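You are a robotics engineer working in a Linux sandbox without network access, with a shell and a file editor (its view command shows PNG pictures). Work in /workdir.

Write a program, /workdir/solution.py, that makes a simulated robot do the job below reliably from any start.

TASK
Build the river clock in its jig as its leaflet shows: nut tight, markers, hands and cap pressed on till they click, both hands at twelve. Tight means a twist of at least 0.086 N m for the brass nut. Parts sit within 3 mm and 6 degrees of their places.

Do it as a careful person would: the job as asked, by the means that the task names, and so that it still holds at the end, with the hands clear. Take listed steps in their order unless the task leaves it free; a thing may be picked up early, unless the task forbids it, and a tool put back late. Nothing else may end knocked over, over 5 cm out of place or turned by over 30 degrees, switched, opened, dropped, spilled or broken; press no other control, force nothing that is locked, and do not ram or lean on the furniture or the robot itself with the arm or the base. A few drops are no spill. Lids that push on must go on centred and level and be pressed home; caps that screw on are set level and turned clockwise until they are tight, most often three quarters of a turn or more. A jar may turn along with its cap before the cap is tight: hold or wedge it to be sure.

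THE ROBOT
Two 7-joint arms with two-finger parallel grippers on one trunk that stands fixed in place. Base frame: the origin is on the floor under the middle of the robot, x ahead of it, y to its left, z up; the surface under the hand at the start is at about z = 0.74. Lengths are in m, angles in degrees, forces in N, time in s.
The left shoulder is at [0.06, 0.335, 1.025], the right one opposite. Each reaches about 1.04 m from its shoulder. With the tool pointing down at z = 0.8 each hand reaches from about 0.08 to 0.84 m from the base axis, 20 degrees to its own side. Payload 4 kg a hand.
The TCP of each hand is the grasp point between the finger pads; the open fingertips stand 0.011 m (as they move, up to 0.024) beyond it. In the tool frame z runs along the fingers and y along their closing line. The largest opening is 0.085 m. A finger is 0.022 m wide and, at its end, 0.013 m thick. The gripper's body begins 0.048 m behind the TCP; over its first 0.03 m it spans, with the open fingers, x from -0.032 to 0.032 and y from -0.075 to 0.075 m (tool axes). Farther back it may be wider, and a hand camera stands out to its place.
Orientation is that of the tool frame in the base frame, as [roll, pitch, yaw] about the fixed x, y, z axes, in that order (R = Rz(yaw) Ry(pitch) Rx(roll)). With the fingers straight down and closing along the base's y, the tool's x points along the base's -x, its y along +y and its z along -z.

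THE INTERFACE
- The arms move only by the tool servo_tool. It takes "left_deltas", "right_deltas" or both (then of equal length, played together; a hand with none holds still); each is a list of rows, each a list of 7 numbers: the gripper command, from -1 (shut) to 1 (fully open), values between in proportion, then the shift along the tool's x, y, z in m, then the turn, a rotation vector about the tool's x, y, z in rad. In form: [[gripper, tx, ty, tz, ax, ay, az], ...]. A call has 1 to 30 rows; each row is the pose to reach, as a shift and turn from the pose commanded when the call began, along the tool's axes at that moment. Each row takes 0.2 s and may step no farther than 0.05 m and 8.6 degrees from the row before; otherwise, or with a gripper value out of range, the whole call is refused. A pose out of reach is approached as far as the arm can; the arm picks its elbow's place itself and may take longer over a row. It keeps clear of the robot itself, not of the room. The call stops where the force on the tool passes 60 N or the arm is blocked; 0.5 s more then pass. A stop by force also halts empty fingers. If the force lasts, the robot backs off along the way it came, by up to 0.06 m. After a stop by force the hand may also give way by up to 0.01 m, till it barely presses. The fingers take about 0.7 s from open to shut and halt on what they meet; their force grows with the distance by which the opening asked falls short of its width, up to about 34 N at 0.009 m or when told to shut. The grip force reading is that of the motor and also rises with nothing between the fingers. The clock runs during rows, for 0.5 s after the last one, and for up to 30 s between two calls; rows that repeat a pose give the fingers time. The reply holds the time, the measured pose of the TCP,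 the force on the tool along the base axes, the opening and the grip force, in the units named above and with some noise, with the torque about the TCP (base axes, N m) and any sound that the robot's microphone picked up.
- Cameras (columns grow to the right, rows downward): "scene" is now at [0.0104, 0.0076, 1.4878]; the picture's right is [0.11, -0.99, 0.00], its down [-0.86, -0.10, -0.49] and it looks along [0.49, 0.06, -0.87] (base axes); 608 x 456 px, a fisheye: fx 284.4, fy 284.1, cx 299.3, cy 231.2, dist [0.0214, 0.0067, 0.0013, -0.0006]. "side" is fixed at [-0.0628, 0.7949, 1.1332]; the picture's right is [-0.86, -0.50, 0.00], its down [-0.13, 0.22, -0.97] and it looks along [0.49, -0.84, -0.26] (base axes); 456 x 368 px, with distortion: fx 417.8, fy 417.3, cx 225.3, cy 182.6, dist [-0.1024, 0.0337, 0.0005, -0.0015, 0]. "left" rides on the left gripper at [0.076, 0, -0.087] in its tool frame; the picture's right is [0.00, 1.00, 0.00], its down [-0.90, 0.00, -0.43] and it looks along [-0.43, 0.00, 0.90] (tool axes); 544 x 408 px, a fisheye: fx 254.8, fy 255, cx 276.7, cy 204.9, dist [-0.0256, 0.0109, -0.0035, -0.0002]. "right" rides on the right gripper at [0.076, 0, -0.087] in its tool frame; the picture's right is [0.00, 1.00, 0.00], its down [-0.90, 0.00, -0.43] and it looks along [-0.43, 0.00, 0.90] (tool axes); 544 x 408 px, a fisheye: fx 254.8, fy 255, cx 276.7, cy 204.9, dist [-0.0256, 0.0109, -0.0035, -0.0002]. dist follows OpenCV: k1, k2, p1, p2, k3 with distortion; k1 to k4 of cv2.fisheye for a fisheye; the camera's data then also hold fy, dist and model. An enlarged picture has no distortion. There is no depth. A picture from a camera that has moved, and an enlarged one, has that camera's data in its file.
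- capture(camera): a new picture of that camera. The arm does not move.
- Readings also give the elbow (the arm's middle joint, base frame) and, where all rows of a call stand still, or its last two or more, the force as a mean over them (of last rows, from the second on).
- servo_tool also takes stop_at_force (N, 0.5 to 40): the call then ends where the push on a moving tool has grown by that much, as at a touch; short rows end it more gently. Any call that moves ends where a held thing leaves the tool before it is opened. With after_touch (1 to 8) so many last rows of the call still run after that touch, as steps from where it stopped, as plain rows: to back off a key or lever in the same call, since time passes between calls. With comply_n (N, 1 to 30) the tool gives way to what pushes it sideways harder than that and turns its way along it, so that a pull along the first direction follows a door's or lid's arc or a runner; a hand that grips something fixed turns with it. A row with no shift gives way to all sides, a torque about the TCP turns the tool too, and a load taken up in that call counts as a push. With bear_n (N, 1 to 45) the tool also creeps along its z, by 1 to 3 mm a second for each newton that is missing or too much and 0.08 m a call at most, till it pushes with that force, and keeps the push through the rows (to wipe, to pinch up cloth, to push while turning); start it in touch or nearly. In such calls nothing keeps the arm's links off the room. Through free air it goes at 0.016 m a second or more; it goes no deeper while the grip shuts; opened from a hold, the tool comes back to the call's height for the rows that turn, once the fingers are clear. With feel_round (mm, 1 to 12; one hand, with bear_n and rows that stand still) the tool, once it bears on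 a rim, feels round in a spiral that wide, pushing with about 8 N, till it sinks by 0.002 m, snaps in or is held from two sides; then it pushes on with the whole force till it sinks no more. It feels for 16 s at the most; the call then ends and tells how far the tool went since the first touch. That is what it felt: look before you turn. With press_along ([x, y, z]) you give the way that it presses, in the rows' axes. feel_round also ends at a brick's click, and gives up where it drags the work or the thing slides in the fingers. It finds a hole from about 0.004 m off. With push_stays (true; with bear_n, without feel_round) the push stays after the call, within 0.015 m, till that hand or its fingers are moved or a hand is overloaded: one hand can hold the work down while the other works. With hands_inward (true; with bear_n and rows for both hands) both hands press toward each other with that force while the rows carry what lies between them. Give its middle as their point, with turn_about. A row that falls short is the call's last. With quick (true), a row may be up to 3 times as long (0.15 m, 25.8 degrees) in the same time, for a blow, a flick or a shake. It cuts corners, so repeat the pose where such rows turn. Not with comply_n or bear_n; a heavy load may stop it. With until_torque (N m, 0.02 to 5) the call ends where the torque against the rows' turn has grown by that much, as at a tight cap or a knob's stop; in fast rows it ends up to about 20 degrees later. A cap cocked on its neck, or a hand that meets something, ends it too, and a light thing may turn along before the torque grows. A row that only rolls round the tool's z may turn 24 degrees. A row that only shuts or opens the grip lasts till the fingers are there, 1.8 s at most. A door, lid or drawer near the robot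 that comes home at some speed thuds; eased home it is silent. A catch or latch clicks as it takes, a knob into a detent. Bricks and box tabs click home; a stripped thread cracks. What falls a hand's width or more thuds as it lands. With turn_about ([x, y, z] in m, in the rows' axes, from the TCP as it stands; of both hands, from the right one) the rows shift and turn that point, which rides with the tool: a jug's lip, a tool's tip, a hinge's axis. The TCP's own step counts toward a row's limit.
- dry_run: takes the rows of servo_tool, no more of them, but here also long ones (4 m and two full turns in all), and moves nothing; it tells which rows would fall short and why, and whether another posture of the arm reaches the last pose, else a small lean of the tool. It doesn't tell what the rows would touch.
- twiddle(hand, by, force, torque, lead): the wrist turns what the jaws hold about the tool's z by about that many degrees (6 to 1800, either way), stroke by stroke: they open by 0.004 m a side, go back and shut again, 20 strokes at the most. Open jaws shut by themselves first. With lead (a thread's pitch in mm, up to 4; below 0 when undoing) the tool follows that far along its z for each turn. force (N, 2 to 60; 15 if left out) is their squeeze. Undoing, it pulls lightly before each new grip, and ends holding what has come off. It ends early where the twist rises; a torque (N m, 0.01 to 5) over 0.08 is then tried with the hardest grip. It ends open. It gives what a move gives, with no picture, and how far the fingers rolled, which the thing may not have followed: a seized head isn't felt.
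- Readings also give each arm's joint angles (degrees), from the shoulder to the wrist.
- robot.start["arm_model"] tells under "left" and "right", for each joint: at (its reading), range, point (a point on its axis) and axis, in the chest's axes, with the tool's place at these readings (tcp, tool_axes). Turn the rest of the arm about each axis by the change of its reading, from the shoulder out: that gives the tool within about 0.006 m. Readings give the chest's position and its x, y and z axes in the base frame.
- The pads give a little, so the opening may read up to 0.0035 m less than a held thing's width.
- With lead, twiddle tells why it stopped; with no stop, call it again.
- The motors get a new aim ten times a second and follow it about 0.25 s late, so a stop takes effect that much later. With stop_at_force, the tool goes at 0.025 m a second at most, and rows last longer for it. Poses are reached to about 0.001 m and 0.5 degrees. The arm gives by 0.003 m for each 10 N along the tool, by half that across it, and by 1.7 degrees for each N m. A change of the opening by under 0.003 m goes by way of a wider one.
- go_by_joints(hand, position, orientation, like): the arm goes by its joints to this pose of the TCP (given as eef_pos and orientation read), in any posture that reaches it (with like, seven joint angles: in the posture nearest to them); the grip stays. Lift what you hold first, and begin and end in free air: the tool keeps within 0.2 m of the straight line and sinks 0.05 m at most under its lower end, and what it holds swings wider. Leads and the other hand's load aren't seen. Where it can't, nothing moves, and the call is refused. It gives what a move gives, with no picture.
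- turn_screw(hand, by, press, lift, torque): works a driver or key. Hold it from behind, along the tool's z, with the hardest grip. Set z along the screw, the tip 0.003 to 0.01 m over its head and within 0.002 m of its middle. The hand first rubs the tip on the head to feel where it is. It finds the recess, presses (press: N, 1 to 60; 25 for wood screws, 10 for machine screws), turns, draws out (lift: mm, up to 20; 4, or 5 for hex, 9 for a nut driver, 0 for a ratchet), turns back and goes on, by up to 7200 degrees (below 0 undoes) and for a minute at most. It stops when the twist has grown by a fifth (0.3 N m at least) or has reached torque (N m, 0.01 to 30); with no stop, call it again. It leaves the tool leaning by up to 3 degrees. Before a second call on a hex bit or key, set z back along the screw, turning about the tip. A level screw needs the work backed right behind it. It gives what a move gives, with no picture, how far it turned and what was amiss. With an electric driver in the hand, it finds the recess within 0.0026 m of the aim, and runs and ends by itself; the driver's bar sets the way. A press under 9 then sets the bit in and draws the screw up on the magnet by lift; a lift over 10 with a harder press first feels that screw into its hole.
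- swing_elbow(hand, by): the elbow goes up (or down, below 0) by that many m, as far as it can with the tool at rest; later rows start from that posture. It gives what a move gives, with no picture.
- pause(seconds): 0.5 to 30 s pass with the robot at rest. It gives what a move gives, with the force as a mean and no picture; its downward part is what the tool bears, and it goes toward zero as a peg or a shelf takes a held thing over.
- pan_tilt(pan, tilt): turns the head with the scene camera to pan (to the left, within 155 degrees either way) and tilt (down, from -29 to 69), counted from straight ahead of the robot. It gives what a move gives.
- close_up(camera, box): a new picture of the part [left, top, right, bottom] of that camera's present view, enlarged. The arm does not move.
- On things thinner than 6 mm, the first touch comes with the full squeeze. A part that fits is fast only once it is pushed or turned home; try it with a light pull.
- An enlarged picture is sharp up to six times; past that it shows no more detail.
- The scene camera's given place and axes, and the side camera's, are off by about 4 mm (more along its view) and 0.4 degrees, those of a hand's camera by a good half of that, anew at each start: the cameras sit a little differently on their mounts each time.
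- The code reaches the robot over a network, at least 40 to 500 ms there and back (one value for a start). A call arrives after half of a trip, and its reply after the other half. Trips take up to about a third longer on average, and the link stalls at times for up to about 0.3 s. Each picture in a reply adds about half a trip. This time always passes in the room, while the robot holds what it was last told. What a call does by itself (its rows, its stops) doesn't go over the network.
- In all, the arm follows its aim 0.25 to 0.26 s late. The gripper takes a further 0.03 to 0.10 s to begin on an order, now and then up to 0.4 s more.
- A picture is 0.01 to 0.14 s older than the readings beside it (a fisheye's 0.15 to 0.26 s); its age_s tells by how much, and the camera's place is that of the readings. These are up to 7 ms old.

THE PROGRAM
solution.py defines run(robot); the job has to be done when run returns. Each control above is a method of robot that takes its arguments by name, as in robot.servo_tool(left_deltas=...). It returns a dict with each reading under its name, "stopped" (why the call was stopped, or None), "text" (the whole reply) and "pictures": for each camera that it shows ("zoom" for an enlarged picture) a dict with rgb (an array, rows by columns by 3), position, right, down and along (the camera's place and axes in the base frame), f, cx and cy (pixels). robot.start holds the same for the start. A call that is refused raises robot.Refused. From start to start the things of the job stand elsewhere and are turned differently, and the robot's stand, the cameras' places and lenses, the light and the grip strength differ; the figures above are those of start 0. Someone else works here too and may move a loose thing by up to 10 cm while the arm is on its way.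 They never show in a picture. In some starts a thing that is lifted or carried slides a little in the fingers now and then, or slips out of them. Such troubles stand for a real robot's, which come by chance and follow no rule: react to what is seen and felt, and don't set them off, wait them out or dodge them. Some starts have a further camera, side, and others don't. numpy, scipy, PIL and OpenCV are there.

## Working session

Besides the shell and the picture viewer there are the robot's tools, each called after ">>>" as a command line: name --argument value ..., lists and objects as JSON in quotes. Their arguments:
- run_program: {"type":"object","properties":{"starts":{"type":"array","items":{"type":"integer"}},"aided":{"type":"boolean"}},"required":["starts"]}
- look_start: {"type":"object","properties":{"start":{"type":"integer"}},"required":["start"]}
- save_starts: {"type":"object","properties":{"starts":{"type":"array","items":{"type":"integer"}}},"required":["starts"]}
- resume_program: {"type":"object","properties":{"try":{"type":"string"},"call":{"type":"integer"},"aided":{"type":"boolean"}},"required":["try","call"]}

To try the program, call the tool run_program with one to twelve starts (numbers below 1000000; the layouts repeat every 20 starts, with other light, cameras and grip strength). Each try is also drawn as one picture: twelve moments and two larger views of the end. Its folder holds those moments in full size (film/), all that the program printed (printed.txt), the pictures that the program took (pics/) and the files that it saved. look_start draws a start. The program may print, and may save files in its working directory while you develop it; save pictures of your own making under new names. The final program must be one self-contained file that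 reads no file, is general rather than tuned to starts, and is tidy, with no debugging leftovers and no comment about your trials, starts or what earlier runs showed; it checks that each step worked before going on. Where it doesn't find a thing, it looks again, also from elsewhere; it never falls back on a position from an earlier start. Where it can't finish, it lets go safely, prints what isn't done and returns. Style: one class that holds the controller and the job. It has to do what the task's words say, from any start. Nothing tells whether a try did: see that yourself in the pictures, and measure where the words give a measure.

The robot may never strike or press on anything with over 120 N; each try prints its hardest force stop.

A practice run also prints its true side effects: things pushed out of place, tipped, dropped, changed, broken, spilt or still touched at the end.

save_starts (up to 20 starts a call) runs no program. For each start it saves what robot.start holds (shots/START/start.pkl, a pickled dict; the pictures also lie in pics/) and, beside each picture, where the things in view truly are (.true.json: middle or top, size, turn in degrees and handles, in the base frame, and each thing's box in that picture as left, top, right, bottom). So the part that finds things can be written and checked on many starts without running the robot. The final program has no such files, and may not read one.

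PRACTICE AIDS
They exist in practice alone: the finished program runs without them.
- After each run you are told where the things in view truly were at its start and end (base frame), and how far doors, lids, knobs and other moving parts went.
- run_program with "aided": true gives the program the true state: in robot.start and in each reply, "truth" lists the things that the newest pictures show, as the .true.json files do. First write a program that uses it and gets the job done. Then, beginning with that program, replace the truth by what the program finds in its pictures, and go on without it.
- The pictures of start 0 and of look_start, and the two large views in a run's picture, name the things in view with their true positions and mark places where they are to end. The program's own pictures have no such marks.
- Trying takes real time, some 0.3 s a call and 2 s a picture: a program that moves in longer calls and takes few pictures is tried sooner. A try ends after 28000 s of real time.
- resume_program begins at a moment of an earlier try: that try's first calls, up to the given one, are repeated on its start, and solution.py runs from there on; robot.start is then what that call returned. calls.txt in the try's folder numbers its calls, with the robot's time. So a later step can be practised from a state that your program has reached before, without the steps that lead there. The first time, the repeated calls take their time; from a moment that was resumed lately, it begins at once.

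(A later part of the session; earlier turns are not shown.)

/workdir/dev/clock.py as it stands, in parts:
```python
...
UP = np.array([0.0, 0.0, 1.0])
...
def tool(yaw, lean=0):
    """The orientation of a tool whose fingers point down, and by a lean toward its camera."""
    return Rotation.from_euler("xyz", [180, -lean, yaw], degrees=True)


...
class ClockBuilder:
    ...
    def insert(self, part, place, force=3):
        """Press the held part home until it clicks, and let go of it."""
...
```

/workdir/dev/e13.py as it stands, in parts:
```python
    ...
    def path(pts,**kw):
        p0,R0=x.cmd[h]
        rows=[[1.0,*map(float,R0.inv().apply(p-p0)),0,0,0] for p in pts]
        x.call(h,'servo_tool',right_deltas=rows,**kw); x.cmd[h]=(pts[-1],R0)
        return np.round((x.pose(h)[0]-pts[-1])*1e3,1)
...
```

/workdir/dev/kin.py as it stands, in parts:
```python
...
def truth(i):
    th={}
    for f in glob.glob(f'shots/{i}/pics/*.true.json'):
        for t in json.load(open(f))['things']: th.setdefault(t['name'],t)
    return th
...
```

```bash
cd /workdir; python3 - <<'E'
import sys; sys.path.insert(0,'dev')
from clock import *
S=np.array([0.06,-0.335,1.025])
def st(place,turn):
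    f=turn.apply(UP); span=np.array(place)-0.31*f-S; L=np.linalg.norm(span); way=span/L
    al=(L*L+.421**2-.314**2)/(2*L); up=UP-way*way[2]; up/=np.linalg.norm(up); e=al*way+np.sqrt(max(0,.421**2-al*al))*up
    fo=(span-e)/np.linalg.norm(span-e); return f'{L:.2f}/{np.degrees(np.arccos(fo@f)):3.0f}/{(e+S)[1]:.2f}'
print(st((.494,.022,.917),tool(84,37.5)),st((.463,-.013,.917),tool(79,40)))
for place in ((.495,.04,.85),(.47,-.03,.77),(.45,.17,.77),(.37,-.2,.77),(.58,.07,.78)):
    print(place)
    for yaw in range(-135,225,45): print(f'{yaw:5d}',*[st(np.array(place)-tool(yaw,l).apply([0,0,.024]),tool(yaw,l)) for l in (0,12,25,37,55,70)])
E
```

```text
0.47/ 41/-0.25 0.41/ 37/-0.27
(0.495, 0.04, 0.85)
 -135 0.60/ 63/-0.14 0.66/ 85/-0.11 0.73/115/-0.07 0.78/134/-0.04 0.85/146/-0.02 0.89/156/-0.01
  -90 0.60/ 63/-0.14 0.64/ 78/-0.10 0.69/ 96/-0.05 0.73/117/-0.01 0.78/134/0.03 0.82/140/0.05
  -45 0.60/ 63/-0.14 0.59/ 63/-0.12 0.60/ 67/-0.08 0.60/ 73/-0.05 0.62/ 84/0.00 0.64/ 95/0.04
    0 0.60/ 63/-0.14 0.55/ 48/-0.15 0.49/ 36/-0.14 0.45/ 34/-0.12 0.41/ 49/-0.07 0.40/ 67/-0.01
   45 0.60/ 63/-0.14 0.53/ 42/-0.17 0.45/ 18/-0.19 0.39/  7/-0.20 0.30/ 48/-0.18 0.27/ 85/-0.13
   90 0.60/ 63/-0.14 0.55/ 50/-0.18 0.51/ 42/-0.21 0.48/ 41/-0.24 0.45/ 54/-0.27 0.44/ 69/-0.29
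  135 0.60/ 63/-0.14 0.60/ 66/-0.17 0.61/ 73/-0.19 0.63/ 80/-0.21 0.65/ 93/-0.23 0.68/104/-0.24
  180 0.60/ 63/-0.14 0.65/ 80/-0.14 0.70/101/-0.13 0.74/128/-0.12 0.80/137/-0.12 0.84/144/-0.13
(0.47, -0.03, 0.77)
 -135 0.52/ 44/-0.16 0.58/ 65/-0.13 0.65/ 87/-0.10 0.71/111/-0.08 0.79/140/-0.05 0.83/150/-0.04
  -90 0.52/ 44/-0.16 0.56/ 58/-0.12 0.61/ 74/-0.08 0.65/ 89/-0.04 0.71/114/0.01 0.76/135/0.02
  -45 0.52/ 44/-0.16 0.51/ 44/-0.13 0.51/ 49/-0.09 0.52/ 57/-0.05 0.55/ 72/0.01 0.58/ 85/0.04
    0 0.52/ 44/-0.16 0.46/ 29/-0.16 0.41/ 21/-0.14 0.37/ 30/-0.10 0.34/ 55/-0.03 0.35/ 74/0.03
   45 0.52/ 44/-0.16 0.45/ 23/-0.18 0.37/  5/-0.20 0.31/ 29/-0.19 0.25/ 74/-0.17 0.25/108/-0.17
   90 0.52/ 44/-0.16 0.48/ 34/-0.20 0.44/ 31/-0.23 0.42/ 38/-0.26 0.42/ 55/-0.31 0.43/ 70/-0.34
  135 0.52/ 44/-0.16 0.53/ 50/-0.19 0.55/ 59/-0.21 0.58/ 69/-0.24 0.62/ 86/-0.26 0.65/100/-0.28
  180 0.52/ 44/-0.16 0.57/ 61/-0.16 0.63/ 81/-0.16 0.68/ 99/-0.16 0.75/134/-0.16 0.80/142/-0.16
(0.45, 0.17, 0.77)
 -135 0.64/ 63/-0.05 0.71/ 91/-0.02 0.78/118/0.01 0.84/128/0.02 0.91/141/0.05 0.96/151/0.06
  -90 0.64/ 63/-0.05 0.70/ 85/-0.01 0.76/115/0.03 0.81/123/0.06 0.87/134/0.09 0.92/142/0.11
  -45 0.64/ 63/-0.05 0.65/ 68/-0.02 0.67/ 76/0.01 0.69/ 86/0.04 0.73/105/0.07 0.76/115/0.08
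    0 0.64/ 63/-0.05 0.60/ 50/-0.05 0.57/ 41/-0.04 0.54/ 42/-0.02 0.52/ 54/0.02 0.53/ 68/0.05
   45 0.64/ 63/-0.05 0.57/ 39/-0.08 0.50/ 14/-0.09 0.44/ 12/-0.09 0.37/ 50/-0.05 0.36/ 80/-0.00
   90 0.64/ 63/-0.05 0.59/ 45/-0.09 0.54/ 31/-0.12 0.49/ 30/-0.14 0.46/ 47/-0.16 0.46/ 66/-0.17
  135 0.64/ 63/-0.05 0.64/ 62/-0.08 0.64/ 65/-0.10 0.64/ 70/-0.12 0.66/ 82/-0.14 0.69/ 94/-0.16
  180 0.64/ 63/-0.05 0.69/ 80/-0.05 0.73/109/-0.05 0.78/118/-0.05 0.84/127/-0.05 0.88/134/-0.06
(0.37, -0.2, 0.77)
 -135 0.35/ 24/-0.25 0.41/ 42/-0.22 0.47/ 60/-0.19 0.53/ 75/-0.16 0.60/ 97/-0.12 0.66/115/-0.10
  -90 0.35/ 24/-0.25 0.38/ 35/-0.21 0.42/ 48/-0.16 0.46/ 61/-0.11 0.52/ 79/-0.05 0.56/ 93/-0.01
  -45 0.35/ 24/-0.25 0.33/ 22/-0.21 0.32/ 30/-0.16 0.32/ 40/-0.10 0.35/ 56/-0.02 0.39/ 68/0.04
    0 0.35/ 24/-0.25 0.29/  8/-0.24 0.22/ 25/-0.20 0.17/ 54/-0.11 0.15/ 84/0.06 0.20/ 80/0.09
   45 0.35/ 24/-0.25 0.28/  7/-0.27 0.22/ 25/-0.30 0.17/ 56/-0.35 0.14/ 90/-0.52 0.19/ 84/-0.63
   90 0.35/ 24/-0.25 0.32/ 21/-0.29 0.31/ 29/-0.34 0.32/ 40/-0.39 0.35/ 55/-0.47 0.38/ 68/-0.53
  135 0.35/ 24/-0.25 0.38/ 34/-0.28 0.41/ 47/-0.31 0.45/ 60/-0.34 0.51/ 78/-0.38 0.56/ 92/-0.40
  180 0.35/ 24/-0.25 0.41/ 42/-0.25 0.47/ 59/-0.25 0.53/ 75/-0.25 0.60/ 97/-0.25 0.65/115/-0.25
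(0.58, 0.07, 0.78)
 -135 0.67/ 68/-0.11 0.73/103/-0.08 0.80/119/-0.05 0.86/128/-0.03 0.93/141/-0.01 0.98/152/0.00
  -90 0.67/ 68/-0.11 0.71/ 87/-0.07 0.76/112/-0.02 0.80/119/0.01 0.86/128/0.04 0.90/135/0.06
  -45 0.67/ 68/-0.11 0.66/ 67/-0.08 0.66/ 69/-0.05 0.67/ 74/-0.02 0.68/ 85/0.02 0.71/ 96/0.04
    0 0.67/ 68/-0.11 0.61/ 49/-0.11 0.56/ 34/-0.10 0.52/ 31/-0.08 0.48/ 46/-0.04 0.47/ 65/0.01
   45 0.67/ 68/-0.11 0.60/ 44/-0.14 0.52/ 18/-0.15 0.46/  9/-0.16 0.39/ 45/-0.15 0.37/ 75/-0.14
   90 0.67/ 68/-0.11 0.62/ 54/-0.15 0.59/ 45/-0.18 0.56/ 43/-0.21 0.54/ 54/-0.25 0.54/ 68/-0.27
  135 0.67/ 68/-0.11 0.68/ 73/-0.14 0.69/ 82/-0.16 0.71/ 92/-0.18 0.75/110/-0.21 0.78/115/-0.23
  180 0.67/ 68/-0.11 0.72/ 93/-0.11 0.78/115/-0.11 0.83/123/-0.11 0.89/134/-0.11 0.94/142/-0.11
```

```bash
cd /workdir; python3 - <<'E'
import sys; sys.path.insert(0,'dev')
from kin import truth
import numpy as np
print(list(truth(0)))
for i in range(20):
    t=truth(i); print(i,*[f"{k[:6]} {t[k]['centre'][:2]} {t[k].get('yaw')}" for k in t if any(w in k for w in ('leaflet','holder','board','jig','riser'))])
for k,v in truth(0).items():
    if any(w in k for w in ('leaflet','holder','board','jig','riser','saw')): print(k,v)
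E
```

```text
['clock movement', 'river dial', 'rubber washer', 'steel washer', 'brass hour marker', 'maple hour marker']
0
1
2
3
4
5
6
7
8
9
10
11
12
13
14
15
16
17
18
19
```

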